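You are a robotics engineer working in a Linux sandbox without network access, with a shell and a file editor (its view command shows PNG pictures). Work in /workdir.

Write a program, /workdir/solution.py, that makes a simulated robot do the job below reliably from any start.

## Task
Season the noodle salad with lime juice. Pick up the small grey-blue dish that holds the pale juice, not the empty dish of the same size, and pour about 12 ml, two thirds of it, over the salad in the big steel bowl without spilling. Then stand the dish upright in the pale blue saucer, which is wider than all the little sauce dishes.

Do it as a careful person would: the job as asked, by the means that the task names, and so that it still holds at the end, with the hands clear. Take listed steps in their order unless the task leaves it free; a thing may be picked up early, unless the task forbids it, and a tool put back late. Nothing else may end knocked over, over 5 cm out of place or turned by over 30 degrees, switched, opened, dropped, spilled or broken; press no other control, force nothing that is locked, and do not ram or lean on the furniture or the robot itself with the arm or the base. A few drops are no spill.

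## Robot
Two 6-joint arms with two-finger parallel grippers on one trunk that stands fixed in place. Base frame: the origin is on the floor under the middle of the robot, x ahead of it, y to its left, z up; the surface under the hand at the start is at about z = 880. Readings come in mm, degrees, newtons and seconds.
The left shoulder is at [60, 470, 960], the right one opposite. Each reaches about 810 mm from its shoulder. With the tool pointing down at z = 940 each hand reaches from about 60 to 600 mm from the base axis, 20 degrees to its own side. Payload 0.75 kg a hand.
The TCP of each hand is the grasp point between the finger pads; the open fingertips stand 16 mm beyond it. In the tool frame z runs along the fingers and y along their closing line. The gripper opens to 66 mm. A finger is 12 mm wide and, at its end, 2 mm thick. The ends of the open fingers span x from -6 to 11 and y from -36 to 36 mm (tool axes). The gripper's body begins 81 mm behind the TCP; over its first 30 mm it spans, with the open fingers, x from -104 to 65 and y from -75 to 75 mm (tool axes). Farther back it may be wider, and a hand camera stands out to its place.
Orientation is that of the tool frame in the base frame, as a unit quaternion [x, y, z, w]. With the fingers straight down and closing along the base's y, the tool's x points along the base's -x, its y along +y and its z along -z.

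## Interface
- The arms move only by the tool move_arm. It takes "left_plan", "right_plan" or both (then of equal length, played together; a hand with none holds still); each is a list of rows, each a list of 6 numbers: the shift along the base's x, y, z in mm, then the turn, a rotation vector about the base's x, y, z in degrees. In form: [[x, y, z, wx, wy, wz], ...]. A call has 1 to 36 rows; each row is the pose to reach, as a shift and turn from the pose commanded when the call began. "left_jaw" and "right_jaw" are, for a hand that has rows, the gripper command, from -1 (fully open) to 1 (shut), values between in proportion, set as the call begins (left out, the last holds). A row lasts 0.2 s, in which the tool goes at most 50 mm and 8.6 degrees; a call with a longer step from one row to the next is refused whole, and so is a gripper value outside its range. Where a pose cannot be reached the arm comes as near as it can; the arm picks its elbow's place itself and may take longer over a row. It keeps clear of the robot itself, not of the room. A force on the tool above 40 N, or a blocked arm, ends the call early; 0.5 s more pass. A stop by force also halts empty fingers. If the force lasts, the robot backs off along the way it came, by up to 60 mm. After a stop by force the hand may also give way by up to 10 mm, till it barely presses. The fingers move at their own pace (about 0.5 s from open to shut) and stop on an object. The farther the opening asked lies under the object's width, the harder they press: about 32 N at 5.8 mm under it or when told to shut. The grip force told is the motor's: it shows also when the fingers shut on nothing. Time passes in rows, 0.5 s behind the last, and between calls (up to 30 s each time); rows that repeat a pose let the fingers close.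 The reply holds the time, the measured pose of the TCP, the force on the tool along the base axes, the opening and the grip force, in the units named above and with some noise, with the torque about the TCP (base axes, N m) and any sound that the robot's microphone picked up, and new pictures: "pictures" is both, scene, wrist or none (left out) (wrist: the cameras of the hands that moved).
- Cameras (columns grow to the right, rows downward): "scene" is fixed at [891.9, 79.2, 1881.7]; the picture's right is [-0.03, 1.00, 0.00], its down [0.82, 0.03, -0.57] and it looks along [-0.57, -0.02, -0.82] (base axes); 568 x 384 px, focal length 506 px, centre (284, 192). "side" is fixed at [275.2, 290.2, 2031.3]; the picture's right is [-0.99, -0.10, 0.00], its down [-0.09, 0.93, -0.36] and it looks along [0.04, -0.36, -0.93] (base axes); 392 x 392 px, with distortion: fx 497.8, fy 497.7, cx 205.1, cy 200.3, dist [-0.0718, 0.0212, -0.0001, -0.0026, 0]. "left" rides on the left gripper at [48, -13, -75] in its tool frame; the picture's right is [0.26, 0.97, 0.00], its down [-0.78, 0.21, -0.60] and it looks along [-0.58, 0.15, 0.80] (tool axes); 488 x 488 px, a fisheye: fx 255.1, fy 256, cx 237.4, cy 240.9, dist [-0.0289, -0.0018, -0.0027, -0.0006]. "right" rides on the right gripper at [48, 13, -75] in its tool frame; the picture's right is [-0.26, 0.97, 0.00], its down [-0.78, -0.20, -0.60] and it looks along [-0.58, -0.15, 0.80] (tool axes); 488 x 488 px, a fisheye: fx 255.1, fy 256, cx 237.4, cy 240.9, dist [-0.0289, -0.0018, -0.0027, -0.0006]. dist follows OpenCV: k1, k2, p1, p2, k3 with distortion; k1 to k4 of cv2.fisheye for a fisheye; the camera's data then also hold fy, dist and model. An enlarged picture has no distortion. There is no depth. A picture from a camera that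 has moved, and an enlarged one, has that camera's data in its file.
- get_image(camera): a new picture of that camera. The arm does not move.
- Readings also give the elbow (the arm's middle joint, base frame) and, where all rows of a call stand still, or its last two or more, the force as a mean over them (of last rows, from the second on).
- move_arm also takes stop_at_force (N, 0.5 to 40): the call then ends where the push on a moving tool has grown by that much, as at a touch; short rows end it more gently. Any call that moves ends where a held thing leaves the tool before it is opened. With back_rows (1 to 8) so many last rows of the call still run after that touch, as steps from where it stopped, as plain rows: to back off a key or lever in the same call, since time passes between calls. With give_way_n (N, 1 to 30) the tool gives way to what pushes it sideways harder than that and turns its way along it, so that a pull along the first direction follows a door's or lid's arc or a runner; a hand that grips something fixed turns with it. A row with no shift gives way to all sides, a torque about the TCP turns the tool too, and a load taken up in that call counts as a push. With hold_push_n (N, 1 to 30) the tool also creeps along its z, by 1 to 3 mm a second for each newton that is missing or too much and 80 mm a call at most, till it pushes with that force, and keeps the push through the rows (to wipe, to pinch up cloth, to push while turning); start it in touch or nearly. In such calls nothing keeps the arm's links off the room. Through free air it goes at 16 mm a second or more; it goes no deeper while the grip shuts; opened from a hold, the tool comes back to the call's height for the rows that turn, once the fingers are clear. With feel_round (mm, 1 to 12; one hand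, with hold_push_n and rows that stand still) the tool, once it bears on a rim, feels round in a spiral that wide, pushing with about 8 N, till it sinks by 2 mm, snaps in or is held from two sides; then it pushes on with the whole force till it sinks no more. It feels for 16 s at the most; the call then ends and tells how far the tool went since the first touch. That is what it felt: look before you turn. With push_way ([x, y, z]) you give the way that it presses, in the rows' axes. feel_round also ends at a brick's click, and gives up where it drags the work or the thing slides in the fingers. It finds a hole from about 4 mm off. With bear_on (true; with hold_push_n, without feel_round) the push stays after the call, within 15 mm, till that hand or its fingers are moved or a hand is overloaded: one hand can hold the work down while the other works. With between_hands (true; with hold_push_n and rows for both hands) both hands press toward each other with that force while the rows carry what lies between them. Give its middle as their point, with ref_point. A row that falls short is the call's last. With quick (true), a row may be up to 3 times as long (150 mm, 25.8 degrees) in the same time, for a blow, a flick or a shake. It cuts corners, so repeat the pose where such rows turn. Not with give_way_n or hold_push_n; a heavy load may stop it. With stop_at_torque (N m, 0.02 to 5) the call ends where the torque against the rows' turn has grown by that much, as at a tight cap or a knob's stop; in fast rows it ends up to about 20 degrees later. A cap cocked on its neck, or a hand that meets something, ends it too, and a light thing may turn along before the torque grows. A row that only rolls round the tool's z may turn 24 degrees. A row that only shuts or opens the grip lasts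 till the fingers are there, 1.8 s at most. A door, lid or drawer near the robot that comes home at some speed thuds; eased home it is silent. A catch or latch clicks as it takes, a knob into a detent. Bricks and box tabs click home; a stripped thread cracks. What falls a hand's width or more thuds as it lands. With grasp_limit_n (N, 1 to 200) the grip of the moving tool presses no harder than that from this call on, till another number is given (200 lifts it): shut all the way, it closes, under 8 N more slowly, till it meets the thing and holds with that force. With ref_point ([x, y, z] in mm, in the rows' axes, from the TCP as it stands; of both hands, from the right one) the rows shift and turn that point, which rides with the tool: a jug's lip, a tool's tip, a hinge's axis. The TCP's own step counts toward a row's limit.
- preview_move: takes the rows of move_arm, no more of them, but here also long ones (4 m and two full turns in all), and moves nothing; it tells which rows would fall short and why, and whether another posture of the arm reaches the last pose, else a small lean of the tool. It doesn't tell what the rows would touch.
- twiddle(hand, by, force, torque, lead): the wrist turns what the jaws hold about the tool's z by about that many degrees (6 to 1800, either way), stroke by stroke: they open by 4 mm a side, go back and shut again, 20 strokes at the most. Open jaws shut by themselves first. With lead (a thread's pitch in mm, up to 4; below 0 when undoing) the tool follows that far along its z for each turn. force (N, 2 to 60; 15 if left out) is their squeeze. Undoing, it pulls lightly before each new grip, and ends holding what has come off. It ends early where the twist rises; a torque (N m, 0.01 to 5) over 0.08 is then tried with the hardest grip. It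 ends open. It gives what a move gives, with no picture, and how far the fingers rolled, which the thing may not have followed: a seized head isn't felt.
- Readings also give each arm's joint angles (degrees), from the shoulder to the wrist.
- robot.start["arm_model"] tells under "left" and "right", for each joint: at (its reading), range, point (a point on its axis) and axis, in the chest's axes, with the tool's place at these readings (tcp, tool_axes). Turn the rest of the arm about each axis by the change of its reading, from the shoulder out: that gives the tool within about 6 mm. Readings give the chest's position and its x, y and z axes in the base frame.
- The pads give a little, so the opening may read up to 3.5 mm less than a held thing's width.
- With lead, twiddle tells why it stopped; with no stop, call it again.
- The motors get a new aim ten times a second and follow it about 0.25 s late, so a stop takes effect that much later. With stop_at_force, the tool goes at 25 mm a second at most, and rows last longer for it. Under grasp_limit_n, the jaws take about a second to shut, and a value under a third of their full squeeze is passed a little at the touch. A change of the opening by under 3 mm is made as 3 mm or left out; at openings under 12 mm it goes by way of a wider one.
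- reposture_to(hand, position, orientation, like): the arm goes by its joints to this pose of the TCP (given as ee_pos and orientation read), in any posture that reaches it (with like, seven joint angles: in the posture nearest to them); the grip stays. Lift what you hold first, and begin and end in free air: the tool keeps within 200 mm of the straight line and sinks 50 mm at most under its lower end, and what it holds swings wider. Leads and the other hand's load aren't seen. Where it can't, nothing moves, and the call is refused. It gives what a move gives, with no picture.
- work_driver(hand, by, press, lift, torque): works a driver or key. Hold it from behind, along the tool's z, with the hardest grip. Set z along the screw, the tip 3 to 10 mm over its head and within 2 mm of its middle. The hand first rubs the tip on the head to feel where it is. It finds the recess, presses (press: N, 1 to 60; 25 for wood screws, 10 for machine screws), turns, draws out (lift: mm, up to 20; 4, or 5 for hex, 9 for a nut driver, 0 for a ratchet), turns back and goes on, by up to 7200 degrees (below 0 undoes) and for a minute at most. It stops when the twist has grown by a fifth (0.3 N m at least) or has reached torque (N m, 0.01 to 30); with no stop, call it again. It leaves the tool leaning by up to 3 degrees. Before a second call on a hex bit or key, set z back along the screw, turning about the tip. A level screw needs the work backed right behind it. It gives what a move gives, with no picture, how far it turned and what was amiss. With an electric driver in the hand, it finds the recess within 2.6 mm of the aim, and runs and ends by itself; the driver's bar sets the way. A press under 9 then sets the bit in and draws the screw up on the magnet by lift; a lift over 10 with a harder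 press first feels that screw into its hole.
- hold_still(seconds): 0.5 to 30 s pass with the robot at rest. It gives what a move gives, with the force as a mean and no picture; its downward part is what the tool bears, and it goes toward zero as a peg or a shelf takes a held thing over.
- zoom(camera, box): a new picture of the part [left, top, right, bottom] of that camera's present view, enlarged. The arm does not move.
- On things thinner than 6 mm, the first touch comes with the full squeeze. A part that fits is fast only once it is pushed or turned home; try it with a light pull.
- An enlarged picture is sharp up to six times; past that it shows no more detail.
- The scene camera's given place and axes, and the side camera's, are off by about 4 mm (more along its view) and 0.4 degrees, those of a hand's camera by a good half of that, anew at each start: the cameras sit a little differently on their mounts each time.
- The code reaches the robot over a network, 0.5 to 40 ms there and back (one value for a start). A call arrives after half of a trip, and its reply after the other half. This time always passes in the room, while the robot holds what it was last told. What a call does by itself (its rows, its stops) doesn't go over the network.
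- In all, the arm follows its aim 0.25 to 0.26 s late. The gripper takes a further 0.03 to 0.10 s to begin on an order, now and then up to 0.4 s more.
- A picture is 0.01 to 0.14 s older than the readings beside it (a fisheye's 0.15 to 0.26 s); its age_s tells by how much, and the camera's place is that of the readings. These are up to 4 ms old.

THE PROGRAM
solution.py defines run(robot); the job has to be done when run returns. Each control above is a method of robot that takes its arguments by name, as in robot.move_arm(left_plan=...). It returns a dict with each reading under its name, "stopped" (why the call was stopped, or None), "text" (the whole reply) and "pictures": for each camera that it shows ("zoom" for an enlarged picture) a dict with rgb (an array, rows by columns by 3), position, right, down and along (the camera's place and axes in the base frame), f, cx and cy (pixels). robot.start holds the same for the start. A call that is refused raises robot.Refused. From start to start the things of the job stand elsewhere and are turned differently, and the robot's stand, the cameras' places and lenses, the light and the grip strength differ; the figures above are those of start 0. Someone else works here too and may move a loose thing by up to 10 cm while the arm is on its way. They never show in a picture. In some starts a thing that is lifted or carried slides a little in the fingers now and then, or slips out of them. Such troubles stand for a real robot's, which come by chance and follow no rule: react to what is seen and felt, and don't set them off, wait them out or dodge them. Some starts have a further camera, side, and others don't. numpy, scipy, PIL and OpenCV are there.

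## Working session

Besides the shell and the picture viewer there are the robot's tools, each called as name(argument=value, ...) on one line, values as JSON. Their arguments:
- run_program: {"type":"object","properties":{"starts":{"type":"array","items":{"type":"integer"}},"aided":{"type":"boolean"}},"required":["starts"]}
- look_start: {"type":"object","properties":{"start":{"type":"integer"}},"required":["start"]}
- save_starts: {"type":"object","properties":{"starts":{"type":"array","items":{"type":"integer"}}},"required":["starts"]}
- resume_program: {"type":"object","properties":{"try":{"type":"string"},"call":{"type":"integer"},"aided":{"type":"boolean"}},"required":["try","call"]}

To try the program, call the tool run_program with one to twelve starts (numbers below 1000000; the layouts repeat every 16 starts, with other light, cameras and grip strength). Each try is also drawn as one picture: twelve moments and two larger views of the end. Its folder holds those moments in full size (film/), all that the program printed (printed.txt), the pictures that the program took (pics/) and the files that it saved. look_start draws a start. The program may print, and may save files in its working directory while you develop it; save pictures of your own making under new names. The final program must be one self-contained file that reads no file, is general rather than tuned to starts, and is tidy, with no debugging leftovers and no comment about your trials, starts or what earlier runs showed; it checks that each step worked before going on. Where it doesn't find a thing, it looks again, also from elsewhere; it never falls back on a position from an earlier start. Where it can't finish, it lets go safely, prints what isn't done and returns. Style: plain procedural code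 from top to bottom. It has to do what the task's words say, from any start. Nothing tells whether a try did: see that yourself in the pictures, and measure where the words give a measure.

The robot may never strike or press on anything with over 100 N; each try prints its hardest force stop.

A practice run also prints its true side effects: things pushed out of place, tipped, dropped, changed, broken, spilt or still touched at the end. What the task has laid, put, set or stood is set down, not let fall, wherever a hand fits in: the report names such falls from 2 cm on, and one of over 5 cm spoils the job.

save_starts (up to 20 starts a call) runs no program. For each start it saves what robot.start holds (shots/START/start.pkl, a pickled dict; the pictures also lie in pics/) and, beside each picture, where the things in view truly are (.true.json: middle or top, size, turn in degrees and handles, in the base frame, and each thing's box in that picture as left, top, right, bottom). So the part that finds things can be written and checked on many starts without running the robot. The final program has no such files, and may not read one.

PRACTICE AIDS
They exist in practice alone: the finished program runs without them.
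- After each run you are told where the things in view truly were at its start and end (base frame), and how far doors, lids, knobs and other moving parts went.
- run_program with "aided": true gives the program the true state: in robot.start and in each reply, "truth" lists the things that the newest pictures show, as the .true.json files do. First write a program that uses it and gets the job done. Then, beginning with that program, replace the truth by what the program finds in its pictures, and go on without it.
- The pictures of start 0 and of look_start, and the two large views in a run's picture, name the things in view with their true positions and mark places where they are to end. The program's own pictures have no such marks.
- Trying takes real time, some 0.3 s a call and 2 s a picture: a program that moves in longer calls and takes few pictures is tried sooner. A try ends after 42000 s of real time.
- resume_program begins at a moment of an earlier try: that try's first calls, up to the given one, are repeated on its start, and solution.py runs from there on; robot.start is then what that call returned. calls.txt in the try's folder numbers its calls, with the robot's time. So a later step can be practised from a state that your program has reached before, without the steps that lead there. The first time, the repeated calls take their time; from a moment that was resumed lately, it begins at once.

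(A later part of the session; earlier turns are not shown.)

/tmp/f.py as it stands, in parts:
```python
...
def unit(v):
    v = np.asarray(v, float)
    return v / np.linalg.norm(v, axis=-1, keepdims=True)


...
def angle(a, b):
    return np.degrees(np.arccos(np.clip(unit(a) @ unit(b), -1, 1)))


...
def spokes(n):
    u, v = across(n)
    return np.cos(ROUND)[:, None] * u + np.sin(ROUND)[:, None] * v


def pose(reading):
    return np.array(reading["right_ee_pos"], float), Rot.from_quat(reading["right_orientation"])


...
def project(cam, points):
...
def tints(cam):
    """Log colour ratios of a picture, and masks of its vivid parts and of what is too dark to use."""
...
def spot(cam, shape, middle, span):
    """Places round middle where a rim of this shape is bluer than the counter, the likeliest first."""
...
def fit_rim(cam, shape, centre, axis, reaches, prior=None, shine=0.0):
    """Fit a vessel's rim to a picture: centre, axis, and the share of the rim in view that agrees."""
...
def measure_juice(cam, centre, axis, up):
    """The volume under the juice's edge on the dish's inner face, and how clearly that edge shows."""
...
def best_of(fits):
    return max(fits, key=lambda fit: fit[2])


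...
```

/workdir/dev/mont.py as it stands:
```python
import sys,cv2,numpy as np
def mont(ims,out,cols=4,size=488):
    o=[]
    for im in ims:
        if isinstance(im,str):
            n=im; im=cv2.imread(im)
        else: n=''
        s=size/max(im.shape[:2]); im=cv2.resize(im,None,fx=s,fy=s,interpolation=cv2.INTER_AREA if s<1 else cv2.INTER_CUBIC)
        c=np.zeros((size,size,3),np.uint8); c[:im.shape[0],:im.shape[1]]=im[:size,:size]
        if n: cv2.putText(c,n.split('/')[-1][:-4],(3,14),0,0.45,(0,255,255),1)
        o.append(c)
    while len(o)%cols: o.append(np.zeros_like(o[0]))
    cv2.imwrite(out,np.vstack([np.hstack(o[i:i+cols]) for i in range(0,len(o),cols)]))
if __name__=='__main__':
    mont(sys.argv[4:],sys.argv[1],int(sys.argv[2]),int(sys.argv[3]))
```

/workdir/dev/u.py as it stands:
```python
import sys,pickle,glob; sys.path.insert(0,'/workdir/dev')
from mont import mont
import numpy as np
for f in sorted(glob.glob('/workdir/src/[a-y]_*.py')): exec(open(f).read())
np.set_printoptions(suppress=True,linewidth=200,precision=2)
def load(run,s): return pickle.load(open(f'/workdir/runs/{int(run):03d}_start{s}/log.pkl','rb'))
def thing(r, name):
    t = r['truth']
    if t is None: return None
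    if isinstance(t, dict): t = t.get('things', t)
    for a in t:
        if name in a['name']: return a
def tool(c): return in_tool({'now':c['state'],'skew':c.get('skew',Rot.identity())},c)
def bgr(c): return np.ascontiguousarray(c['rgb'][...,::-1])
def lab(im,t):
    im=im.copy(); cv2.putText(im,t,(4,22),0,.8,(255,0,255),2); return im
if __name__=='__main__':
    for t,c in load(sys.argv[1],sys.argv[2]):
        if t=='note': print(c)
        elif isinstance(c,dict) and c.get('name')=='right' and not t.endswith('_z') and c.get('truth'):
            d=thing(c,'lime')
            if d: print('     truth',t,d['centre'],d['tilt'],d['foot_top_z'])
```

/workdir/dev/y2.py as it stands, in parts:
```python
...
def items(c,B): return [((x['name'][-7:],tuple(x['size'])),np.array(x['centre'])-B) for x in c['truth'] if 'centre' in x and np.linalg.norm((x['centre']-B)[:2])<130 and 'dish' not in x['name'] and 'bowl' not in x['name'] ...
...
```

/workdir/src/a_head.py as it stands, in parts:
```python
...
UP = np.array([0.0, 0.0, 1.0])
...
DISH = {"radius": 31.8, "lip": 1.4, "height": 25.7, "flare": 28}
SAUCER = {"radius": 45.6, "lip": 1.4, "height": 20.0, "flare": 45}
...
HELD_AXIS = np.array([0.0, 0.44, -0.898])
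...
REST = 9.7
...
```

View /workdir/runs/023_start131/film.png

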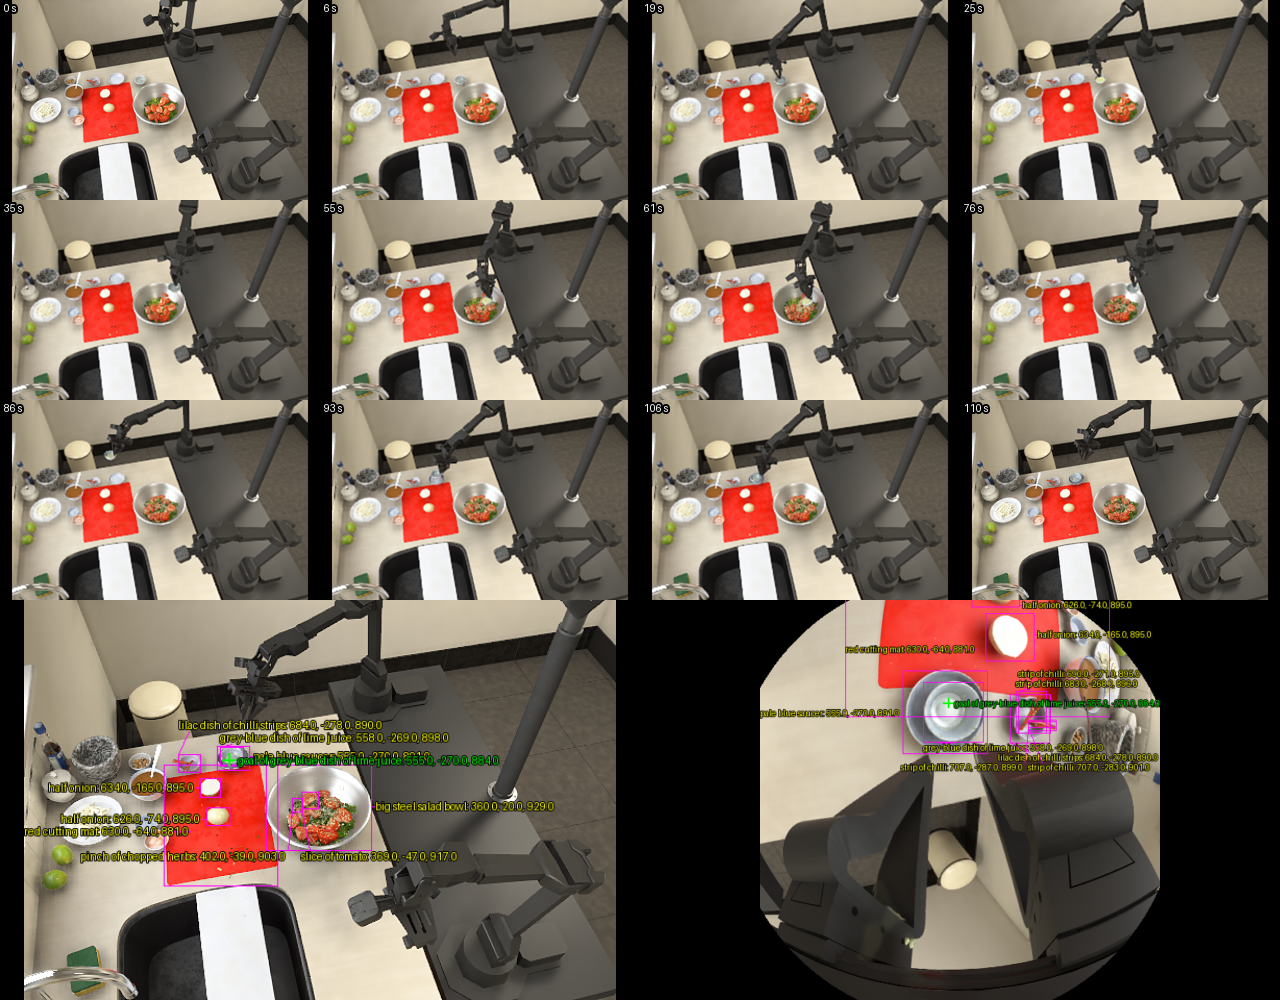

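```bash
cd /workdir/dev; python3 - <<'E'
from u import *
o=[]
def crop(f,c,h,t):
    im=cv2.imread(f); x,y=c
    return lab(cv2.resize(im[max(y-h,0):y+h,max(x-h,0):x+h],(560,560),interpolation=cv2.INTER_CUBIC),t)
import os
for f in sorted(glob.glob('../runs/022_start118/film/*')): print(os.path.basename(f),cv2.imread(f).shape,end='; ')
F=sorted(glob.glob('../runs/022_start118/film/*')); G=sorted(glob.glob('../runs/023_start131/film/*'))
H,W=cv2.imread(F[0]).shape[:2]; k=W/296
for i in (5,6): o.append(crop(F[i],(int((455-332)*k),int(115*k)),int(50*k),'118 '+os.path.basename(F[i])))
o.append(crop(F[11],(int((1015-972)*k),int(85*k)),int(40*k),'118 end'))
H,W=cv2.imread(G[0]).shape[:2]; k=W/296
for i in (5,6): o.append(crop(G[i],(int((483-332)*k),int(90*k)),int(45*k),'131 '+os.path.basename(G[i])))
o.append(crop(G[0],(int((205-12)*k),int(158*k)),int(38*k),'131 left hand'))
mont(o,'m.png',3,560)
E
```

```text
00_0s.png (400, 640, 3); 01_7s.png (400, 640, 3); 02_20s.png (400, 640, 3); 03_27s.png (400, 640, 3); 04_37s.png (400, 640, 3); 05_56s.png (400, 640, 3); 06_61s.png (400, 640, 3); 07_77s.png (400, 640, 3); 08_86s.png (400, 640, 3); 09_94s.png (400, 640, 3); 10_106s.png (400, 640, 3); 11_111s.png (400, 640, 3); 
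```

View /workdir/dev/m.png

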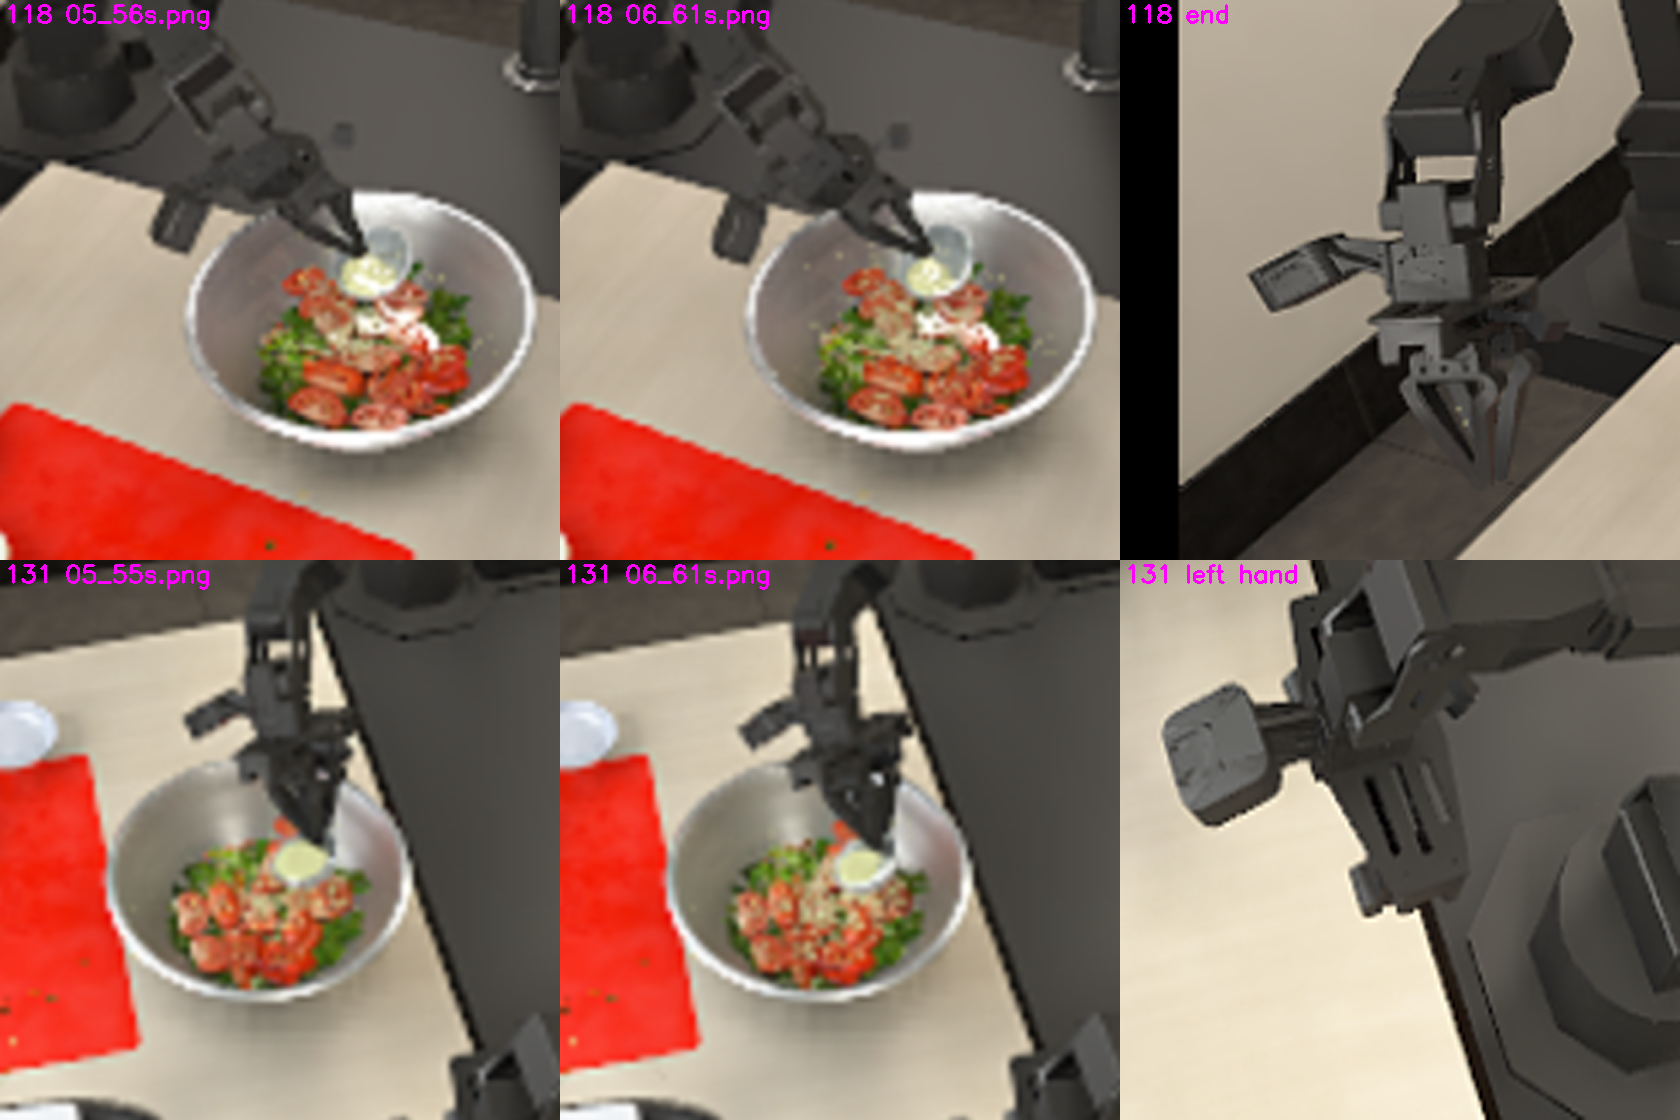

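```bash
cd /workdir/dev; cat > t30.py <<'E'
from u import *
import re
g=np.linspace(0,1,9)
box=np.array([[-63-40*a,-21+42*b,-121+18*a] for a in g for b in g])
rail=np.array([[x,-75+150*b,-81] for x in (-35,35) for b in np.linspace(0,1,31)])
FL={(14,22),(19,82),(19,91),(20,91),(20,81),(21,105),(22,118)}
rows=[]
for run in range(14,23):
    for d in sorted(glob.glob(f'/workdir/runs/{run:03d}_start*')):
        s=int(d.split('start')[1]); L=load(run,s); m=[1e9]*2; low=1e9; tl=0; fing=1e9
        for i,(t,c) in enumerate(L):
            if t!='tip': continue
            n=next((x for tt,x in L[i:i+6] if tt=='note' and x.startswith('  bowl')),None)
            if n is None: continue
            v=[float(a) for a in re.findall(r'-?[\d.]+',n)]; B=np.array(v[:3])
            if v[4]<.3 or v[3]>5.5: continue
            p,R=pose(c['state']); R=c['skew']*R
            for k,P in enumerate((box,rail)):
                W=p+R.apply(P)-B; m[k]=min(m[k],np.hypot(np.hypot(W[:,0],W[:,1])-137,W[:,2]).min()-2)
            C,nn=c['dish']; F=p+R.apply(C-25.7*nn+21*spokes(nn))-B; low=min(low,F[:,2].min()); tl=max(tl,angle(R.apply(nn),UP))
        if m[0]<1e8: rows.append((run,s,*m,low,tl,(run,s) in FL))
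for run in range(14,23):
    print(run,' '.join(f"{'**' if r[-1] else ''}{r[1]}:{r[2]:.0f}/{r[3]:.0f}/{r[4]:.0f}" for r in rows if r[0]==run))
E
python3 t30.py
```

```text
14 16:26/24/-33 19:20/21/-36 20:12/2/-44 **22:5/8/-37 32:25/24/-31 35:24/25/-36 36:14/12/-37 38:3/15/-39
15 20:22/23/-28 21:26/27/-26 23:18/22/-31 24:12/17/-30 25:33/32/-30 26:29/30/-28 29:20/24/-31 30:28/28/-27 31:31/31/-29 35:29/29/-27 44:25/26/-31
16 11:31/31/-27 17:37/36/-31 27:32/28/-29 29:22/22/-31 33:41/38/-30 35:25/25/-29 45:19/22/-32 51:29/29/-27
17 52:28/28/-30 54:19/22/-29 56:20/22/-32 58:18/21/-27 60:26/25/-32 62:21/24/-29
18 64:47/35/-25 66:52/41/-29 68:44/28/-29 70:49/34/-28 72:31/25/-30 74:44/31/-27 76:37/30/-32
19 81:56/41/-31 **82:43/34/-29 83:47/33/-28 87:38/30/-27 **91:49/35/-28 92:45/33/-30
20 **81:25/31/-34 82:29/29/-34 83:33/25/-28 85:35/29/-30 88:22/23/-31 **91:33/25/-32
21 100:33/36/-24 101:22/27/-22 102:22/26/-24 103:28/32/-25 104:23/27/-27 **105:22/26/-28 106:54/41/-20 107:38/39/-24 108:32/32/-26 109:20/24/-27 113:38/41/-28 114:29/32/-26
22 115:34/34/-25 116:36/33/-29 117:29/30/-23 **118:26/25/-29 119:24/25/-29 120:21/23/-31 121:29/29/-32 122:26/28/-26 123:23/25/-28 124:21/21/-32 125:16/20/-32 126:29/30/-28
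```

```bash
cd /workdir/dev; cat t19.py; cat y2.py; python3 - <<'E'
import pickle
for f in ('salad.pkl','salad2.pkl'):
    d=pickle.load(open(f,'rb')); print(f,type(d),len(d)); print(list(d.items())[:2] if isinstance(d,dict) else d[:2])
E
```

```text
from u import *
o=[]
def rect(c,B,S=3.0,N=660):
    g=(np.arange(N)-N/2)/S; X,Y=np.meshgrid(-g,-g,indexing='ij')
    uv=project(c,np.c_[X.ravel()+B[0],Y.ravel()+B[1],np.full(X.size,918)]).reshape(N,N,2).astype(np.float32)
    return cv2.remap(bgr(c),uv[...,0],uv[...,1],cv2.INTER_CUBIC)
for a in sys.argv[1:]:
    run,s,tag=a.split('/'); L=load(run,s); B=np.array(thing(L[0][1],'steel')['centre'])
    c=[c for t,c in L if t==tag+'_bowl'][0]; o.append(lab(rect(c,B),a))
mont(o,'m.png',4,390)
from u import *
import os,re
A=pickle.load(open('salad.pkl','rb'))
run=sys.argv[1]; S=sorted(int(d.split('start')[1]) for d in glob.glob(f'/workdir/runs/{int(run):03d}_start*'))
def items(c,B): return [((x['name'][-7:],tuple(x['size'])),np.array(x['centre'])-B) for x in c['truth'] if 'centre' in x and np.linalg.norm((x['centre']-B)[:2])<130 and 'dish' not in x['name'] and 'bowl' not in x['name']]
P=pickle.load(open('salad2.pkl','rb')) if os.path.exists('salad2.pkl') else {}
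LL={s:load(run,s) for s in S}
for s,L in LL.items():
    B=np.array(thing(L[0][1],'steel')['centre'])*[1,1,0]
    for t,c in L:
        if t in('pre','start','cal'):
            for k,p in items(c,B):
                if all(np.linalg.norm(p-q)>4 for q in P.setdefault(k,[])): P[k].append(p)
for k,v in A.items(): P.setdefault(k,[np.array(v[0])])
pickle.dump(P,open('salad2.pkl','wb'))
for s,L in LL.items():
    B=np.array(thing(L[0][1],'steel')['centre'])*[1,1,0]; D={}
    for t,c in L:
        if t in('post','after','left') and c.get('truth'):
            for k,p in items(c,B):
                if k in P: D[k]=min(np.linalg.norm(p-q) for q in P[k])
    T=sorted([d for k,d in D.items() if 'tomato' in k[0]])[::-1]; O=sorted([(d,k[0][-4:]) for k,d in D.items() if 'tomato' not in k[0]])[::-1]
    N=[c for t,c in L if t=='note']
    print(s,*[n.strip()[2:] for n in N if n.startswith('  !')],f'n{len(T)} mean {np.mean(T or [0]):.0f}',np.array(T[:5]).round().astype(int),'other',[f'{d:.0f}{k}' for d,k in O[:3]],'top',max([float(n.split()[4]) for n in N if 'POUR' in n] or [0]),*[n.strip() for n in N if 'LEFT' in n])
salad.pkl <class 'dict'> 41
[(('ad bowl', (278.0, 278.0, 98.0)), ([0, 0, 929], [880.0, 978.0])), ((' tomato', (29.0, 34.0, 19.0)), ([-53, -78, 926], [914.0, 938.0]))]
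salad2.pkl <class 'dict'> 49
[((' tomato', (29.0, 34.0, 19.0)), [array([-53., -78., 926.])]), (('ed pork', (10.0, 9.0, 6.0)), [array([ 12., -82., 914.])])]
```

```bash
cd /workdir/dev; python3 - <<'E'
from u import *
def rect(c,B,S=2.8,N=620):
    g=(np.arange(N)-N/2)/S; X,Y=np.meshgrid(-g,-g,indexing='ij')
    uv=project(c,np.c_[X.ravel()+B[0],Y.ravel()+B[1],np.full(X.size,918)]).reshape(N,N,2).astype(np.float32)
    im=cv2.remap(bgr(c),uv[...,0],uv[...,1],cv2.INTER_CUBIC)
    cv2.line(im,(10,N-12),(10+int(50*S),N-12),(255,0,0),3); return im
o=[]
L=load(18,64); B=np.array(thing(L[0][1],'steel')['centre']); print(sorted({t for t,c in L}))
c=[c for t,c in L if t.endswith('_bowl')][0]; o.append(lab(rect(c,B),'before'))
for s,B in ((118,(360,20)),(115,(360,20)),(116,(360,20)),(117,(360,20)),(123,(410,20))):
    c=[c for t,c in load(22,s) if t.startswith('end_bowl')][-1]; o.append(lab(rect(c,B),str(s)))
mont(o,'m.png',3,560)
E
```

```text
['back', 'back_z', 'cal', 'down', 'down_z', 'end_bowl', 'free', 'free_z', 'held', 'held_z', 'insist', 'insist_z', 'left', 'left_z', 'loc', 'loc_z', 'note', 'open', 'open_z', 'post', 'presaucer', 'presaucer_z', 'saucer_z', 'shut', 'shut_z', 'start', 'tip', 'tip_z', 'trace']
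```

View /workdir/dev/m.png

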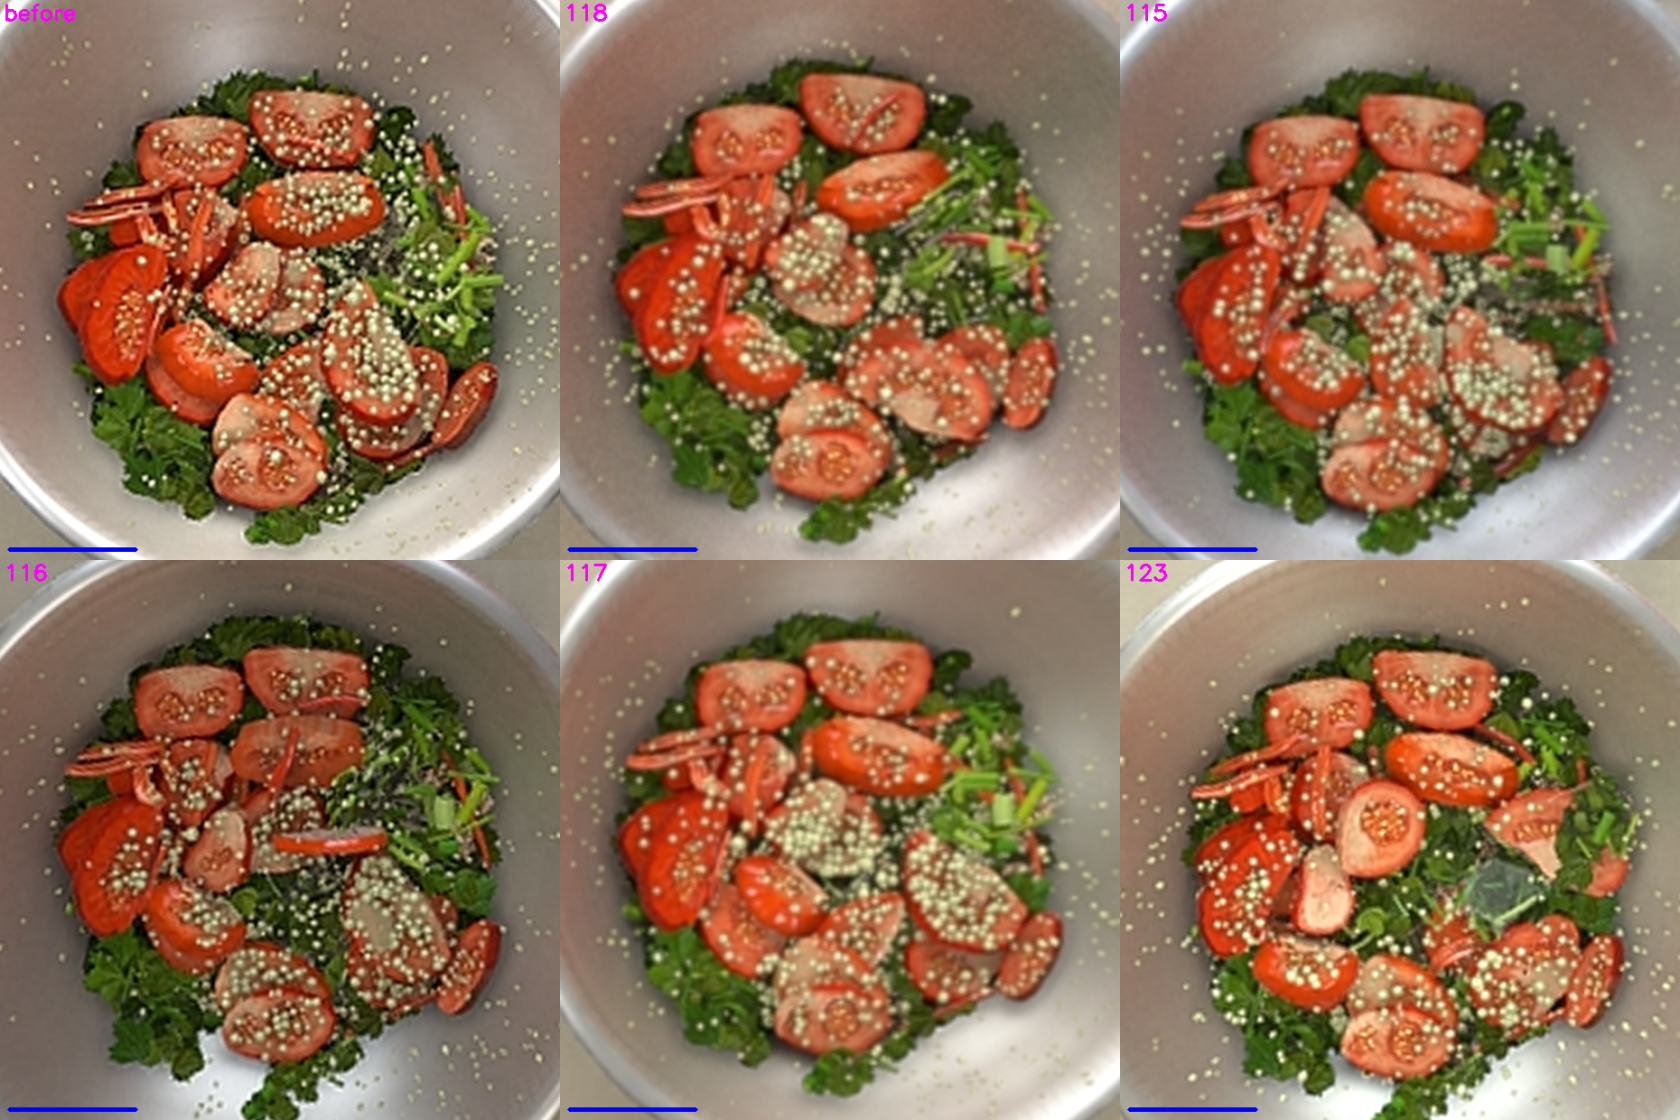

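```bash
cd /workdir/dev; cat > t31.py <<'E'
from u import *
import json
def pic(f):
    c={k:(np.array(v) if isinstance(v,list) else v) for k,v in json.load(open(f[:-4]+'.json')).items()}
    c['rgb']=cv2.imread(f)[...,::-1].copy(); return c
def ends(run,s):
    F=sorted(glob.glob(f'/workdir/runs/{run:03d}_start{s}/pics/*_zoom.png')); return F[-2:]
def measure(c):
    h,w=c['rgb'].shape[:2]
    ray=unit(c['along']+c['right']*(w/2-c['cx'])/c['f']+c['down']*(h/2-c['cy'])/c['f'])
    best=None
    for z in (890,900,910):
        S,up,q=fit_rim(c,SAUCER,c['position']+ray*(z-c['position'][2])/ray[2],UP,(10,8,5,3,1.5,.8))
        if best is None or q>best[2]: best=S,up,q
    S,up,q=best; rest=S+REST*up
    C,n,k=best_of(fit_rim(c,DISH,st,up,(5,3,1.5,.8),shine=.4) for st in [rest,*rest+6*spokes(up)[::30]])
    return measure_juice(c,C,n,up),angle(n,up),np.linalg.norm(C-rest),k
if __name__=='__main__':
    run=int(sys.argv[1]); o=[]
    for d in sorted(glob.glob(f'/workdir/runs/{run:03d}_start*')):
        s=int(d.split('start')[1]); R=[measure(pic(f)) for f in ends(run,s)]
        print(s,' | '.join(f'left {r[0][0]:.1f} (k {r[0][1]:.3f}) poured {18*(1-r[0][0]/21.2):.1f} ml tilt {r[1]:.1f} off {r[2]:.1f} q {r[3]:.2f}' for r in R))
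        o.append(lab(cv2.imread(ends(run,s)[1]),str(s)))
    mont(o,'m.png',6,280)
E
python3 t31.py 23; python3 - <<'E'
from u import *
o=[]
for run in (22,23):
  for d in sorted(glob.glob(f'/workdir/runs/{run:03d}_start*')):
    im=cv2.imread(sorted(glob.glob(d+'/pics/*_right.png'))[-1])[190:470,100:380]
    o.append(lab(np.clip(im*1.8,0,255).astype(np.uint8),d.split('start')[1]))
mont(o,'p.png',8,220)
E
```

```text
127 left 0.8 (k 0.039) poured 17.3 ml tilt 3.0 off 13.3 q 0.33 | left 4.5 (k 0.013) poured 14.2 ml tilt 7.6 off 6.4 q 0.55
128 left 3.6 (k 0.020) poured 15.0 ml tilt 7.1 off 8.4 q 0.29 | left 10.7 (k 0.074) poured 8.9 ml tilt 17.6 off 4.6 q 0.54
129 left 11.2 (k 0.016) poured 8.4 ml tilt 6.9 off 15.2 q 0.63 | left 7.6 (k 0.040) poured 11.5 ml tilt 1.9 off 1.2 q 0.96
130 left 4.8 (k 0.022) poured 13.9 ml tilt 7.2 off 7.1 q 0.59 | left 7.4 (k 0.030) poured 11.7 ml tilt 2.1 off 1.0 q 0.84
131 left 20.8 (k 0.015) poured 0.3 ml tilt 14.6 off 11.2 q 0.76 | left 7.2 (k 0.032) poured 11.9 ml tilt 1.7 off 3.3 q 0.98
132 left 11.9 (k 0.028) poured 7.9 ml tilt 8.2 off 9.3 q 0.61 | left 7.3 (k 0.037) poured 11.8 ml tilt 1.8 off 1.5 q 0.68
133 left 10.5 (k 0.012) poured 9.1 ml tilt 3.4 off 30.5 q 0.70 | left 1.3 (k 0.006) poured 16.9 ml tilt 6.2 off 32.5 q 0.48
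134 left 0.0 (k 0.015) poured 18.0 ml tilt 14.7 off 23.1 q 0.46 | left 19.1 (k 0.006) poured 1.8 ml tilt 22.6 off 13.5 q 0.53
135 left 11.4 (k 0.025) poured 8.4 ml tilt 2.0 off 13.7 q 0.65 | left 7.0 (k 0.038) poured 12.0 ml tilt 1.7 off 0.6 q 0.64
136 left 0.1 (k 0.023) poured 17.9 ml tilt 14.0 off 28.6 q 0.45 | left 7.2 (k 0.039) poured 11.9 ml tilt 2.1 off 1.6 q 0.83
137 left 2.1 (k 0.011) poured 16.2 ml tilt 5.1 off 15.5 q 0.63 | left 7.7 (k 0.041) poured 11.4 ml tilt 1.7 off 2.1 q 0.68
138 left 33.0 (k 0.020) poured -10.1 ml tilt 10.2 off 13.3 q 0.42 | left 6.9 (k 0.037) poured 12.1 ml tilt 1.6 off 1.9 q 0.84
```

View /workdir/dev/m.png

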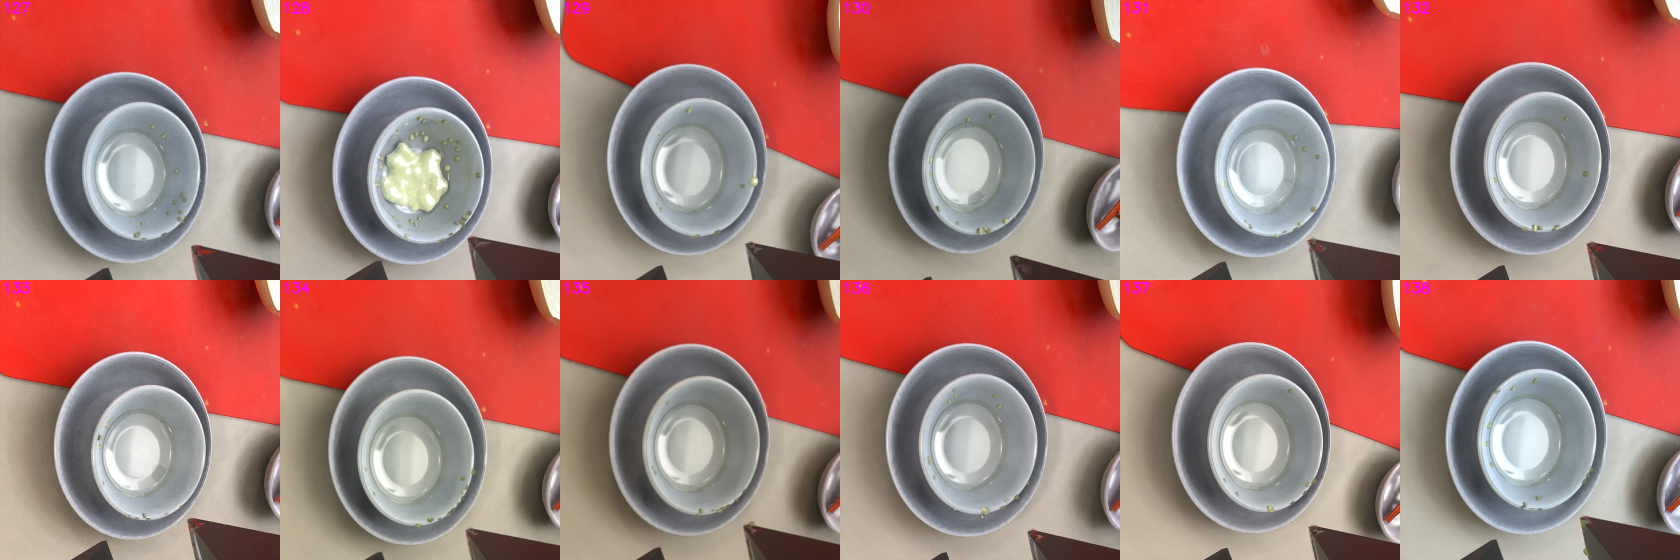

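View /workdir/dev/p.png

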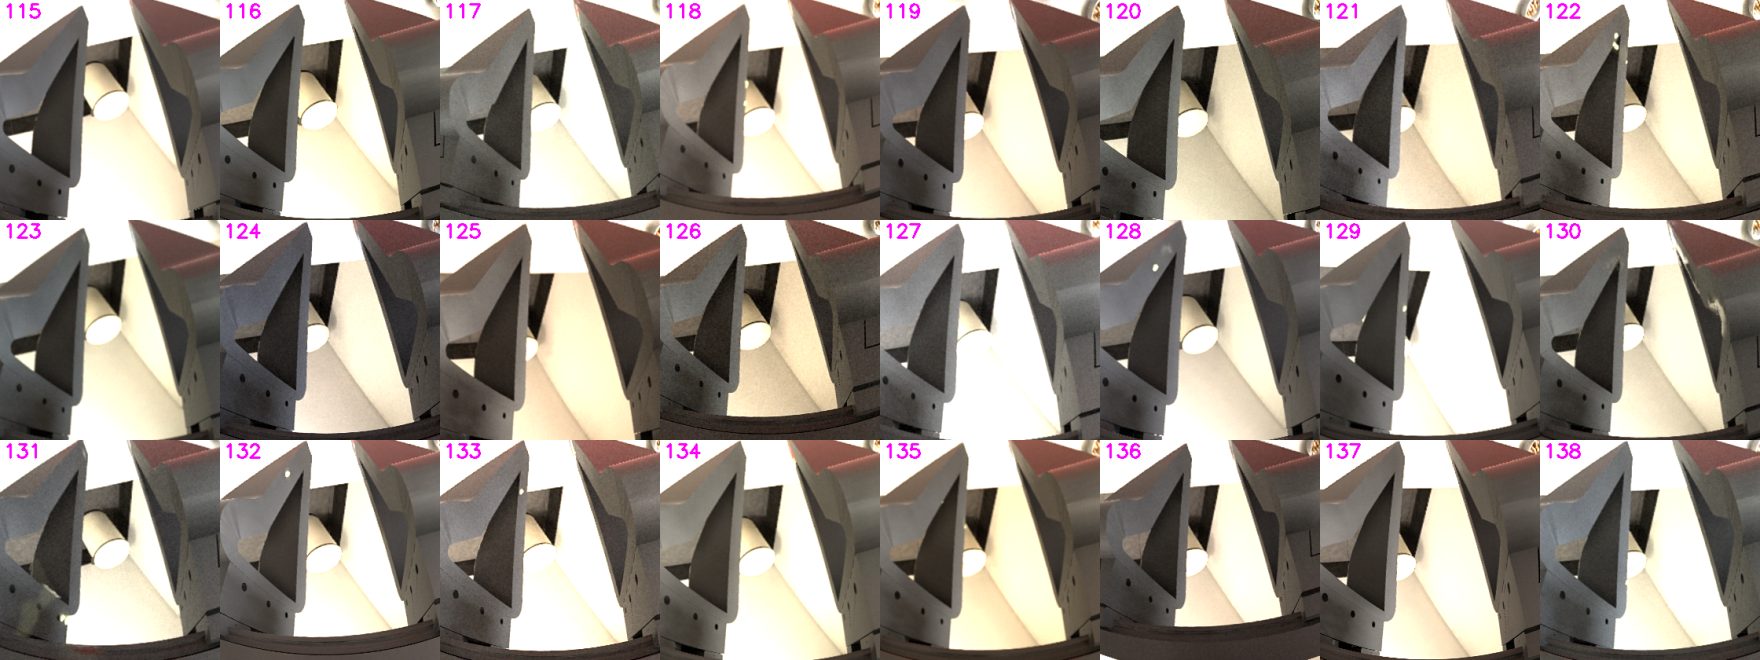

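```bash
cd /workdir/dev; python3 - <<'E'
s=open('t31.py').read()
a=s.index("    best=None"); b=s.index("    S,up,q=best")
s=s[:a]+'''    mid=c['position']+ray*(900-c['position'][2])/ray[2]
    best=best_of(fit_rim(c,SAUCER,st,UP,(8,5,3,1.5,.8)) for st in spot(c,SAUCER,mid,25)[:2]+[mid,*mid+9*spokes(UP)[::20]])
'''+s[b:]
s=s.replace("for f in ends(run,s)]","for f in ends(run,s)[1:]]")
open('t31.py','w').write(s)
E
python3 t31.py 23; python3 - <<'E'
from u import *
d='/workdir/runs/023_start128'
calls=[l.split() for l in open(d+'/calls.txt')]
T=[c[1] for c in calls if c[-1]=='zoom']; F=sorted(glob.glob(d+'/pics/*_zoom.png')); print(len(T),len(F))
mont([lab(cv2.resize(cv2.imread(f),(300,300)),t) for f,t in zip(F,T)],'m.png',10,180)
E
```

```text
127 left 6.4 (k 0.031) poured 12.6 ml tilt 2.0 off 2.7 q 0.89
128 left 2.1 (k 0.079) poured 16.2 ml tilt 2.0 off 1.8 q 0.77
129 left 7.6 (k 0.040) poured 11.5 ml tilt 1.9 off 1.2 q 0.96
130 left 7.4 (k 0.030) poured 11.7 ml tilt 2.1 off 1.0 q 0.84
131 left 7.3 (k 0.032) poured 11.8 ml tilt 1.8 off 3.4 q 0.98
132 left 7.3 (k 0.037) poured 11.8 ml tilt 1.8 off 1.5 q 0.68
133 left 7.0 (k 0.036) poured 12.1 ml tilt 1.7 off 2.8 q 0.79
134 left 8.6 (k 0.040) poured 10.7 ml tilt 1.8 off 1.6 q 0.67
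135 left 7.0 (k 0.038) poured 12.0 ml tilt 1.7 off 0.6 q 0.64
136 left 7.2 (k 0.039) poured 11.9 ml tilt 2.1 off 1.6 q 0.83
137 left 7.7 (k 0.041) poured 11.4 ml tilt 1.7 off 2.1 q 0.68
138 left 6.9 (k 0.037) poured 12.1 ml tilt 1.6 off 1.9 q 0.84
47 47
```

View /workdir/dev/m.png

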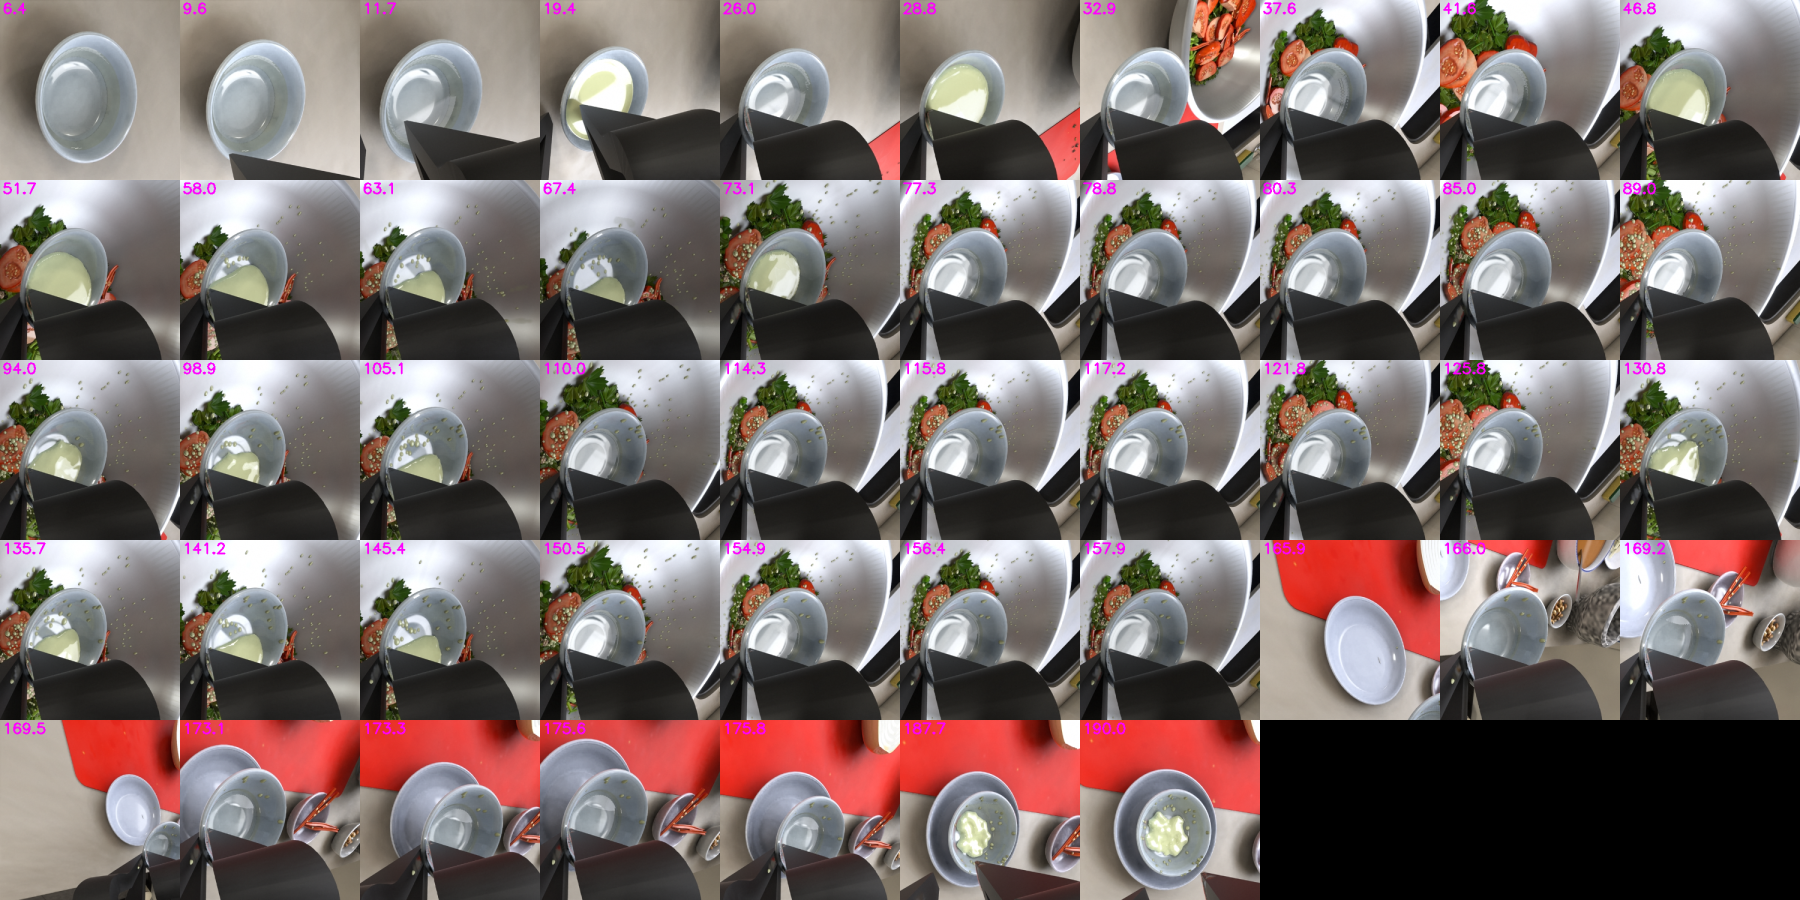

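```bash
cd /workdir/dev; python3 - <<'E'
from t31 import *
d='/workdir/runs/023_start128'
calls=[l.split() for l in open(d+'/calls.txt')]
T=[c[1] for c in calls if c[-1]=='zoom']; F=sorted(glob.glob(d+'/pics/*_zoom.png'))
# tool pose from the unzoomed wrist picture before each zoom
ref=load(22,118); c0=[c for t,c in ref if t=='left'][0]
CT=Rot.from_matrix(np.c_[unit([-0.26,0.97,0]),unit(np.cross(unit([-0.58,-0.15,0.80]),unit([-0.26,0.97,0]))),unit([-0.58,-0.15,0.80])])
o=[]
for f,t in zip(F,T):
    if t not in ('32.9','63.1','67.4','77.3','80.3','105.1','114.3','117.2','145.4','154.9','157.9','166.0','169.2','173.1','175.6'): continue
    n=int(f.split('/')[-1][:3]); w=pic([g for g in sorted(glob.glob(d+'/pics/*_right.png')) if int(g.split('/')[-1][:3])<n][-1])
    R=Rot.from_matrix(np.c_[w['right'],w['down'],w['along']])*CT.inv(); p=w['position']-R.apply([48,13,-75])
    c=pic(f); c=dict(c,position=R.inv().apply(c['position']-p),**{k:R.inv().apply(c[k]) for k in ('right','down','along')})
    C,a,q=best_of(fit_rim(c,DISH,np.array([2.5+dx,27+dy,12+dz]),HELD_AXIS,(5,3,1.5,.8),lambda C,n:np.r_[(C-[2.5,27,14])/8,(n-HELD_AXIS)[:2]/.03],.4) for dx in(-3,3) for dy in (-3,3) for dz in (0,6))
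    up=R.inv().apply(UP)
    print(t,C.round(1),a.round(2),f'q {q:.2f} raw tilt {angle(a,up):.1f}','own axis',np.round(measure_juice(c,C,a,a),3),'raw up',np.round(measure_juice(c,C,a,up),3))
    if t in('77.3','114.3','154.9','166.0','173.1','175.6'):
        g=tints(c)['green']; o.append(lab(bgr(c),t)); o.append(lab(cv2.cvtColor(np.clip((g-np.median(g)+.08)*1400,0,255).astype(np.uint8),cv2.COLOR_GRAY2BGR),t))
mont(o,'m.png',4,420)
E
```

```text
32.9 [ 5.4 27.2  8.6] [ 0.01  0.45 -0.89] q 0.81 raw tilt 4.4 own axis [21.07  0.05] raw up [17.45  0.04]
63.1 [ 5.  27.3  9.4] [ 0.01  0.44 -0.9 ] q 0.70 raw tilt 26.1 own axis [0.   0.08] raw up [4.9  0.14]
67.4 [ 5.3 26.9  8.6] [ 0.    0.44 -0.9 ] q 0.67 raw tilt 29.5 own axis [21.3   0.01] raw up [3.79 0.15]
77.3 [ 5.3 26.9  9. ] [-0.01  0.43 -0.9 ] q 0.76 raw tilt 4.7 own axis [10.44  0.03] raw up [9.6  0.03]
80.3 [ 5.4 26.9  8.8] [-0.01  0.44 -0.9 ] q 0.74 raw tilt 4.9 own axis [10.44  0.03] raw up [8.25 0.02]
105.1 [ 5.2 27.5  9.6] [ 0.01  0.44 -0.9 ] q 0.76 raw tilt 21.7 own axis [0.02 0.03] raw up [3.08 0.17]
114.3 [ 5.1 26.8  9.2] [-0.01  0.43 -0.9 ] q 0.77 raw tilt 3.4 own axis [9.53 0.04] raw up [8.43 0.03]
117.2 [ 5.  26.9  9.7] [-0.01  0.42 -0.91] q 0.80 raw tilt 3.3 own axis [9.53 0.04] raw up [8.83 0.03]
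145.4 [ 5.2 26.9 10.3] [-0.01  0.41 -0.91] q 0.68 raw tilt 23.8 own axis [0.02 0.06] raw up [3.35 0.18]
154.9 [ 5.2 26.9  9.2] [-0.01  0.43 -0.9 ] q 0.80 raw tilt 4.3 own axis [9.53 0.03] raw up [10.53  0.02]
157.9 [ 5.2 26.9  9. ] [-0.01  0.43 -0.9 ] q 0.81 raw tilt 4.3 own axis [9.52 0.03] raw up [9.26 0.02]
166.0 [ 5.2 28.2 10.2] [ 0.02  0.46 -0.89] q 0.89 raw tilt 5.8 own axis [6.37 0.05] raw up [7.26 0.02]
169.2 [ 5.  27.8  9. ] [-0.01  0.47 -0.88] q 0.86 raw tilt 2.3 own axis [7.39 0.04] raw up [6.55 0.03]
173.1 [ 5.5 26.2  5.7] [-0.03  0.46 -0.89] q 0.70 raw tilt 2.7 own axis [8.8  0.05] raw up [8.06 0.04]
175.6 [ 5.6 26.   4.8] [-0.03  0.47 -0.88] q 0.70 raw tilt 2.2 own axis [8.8  0.05] raw up [7.25 0.04]
```

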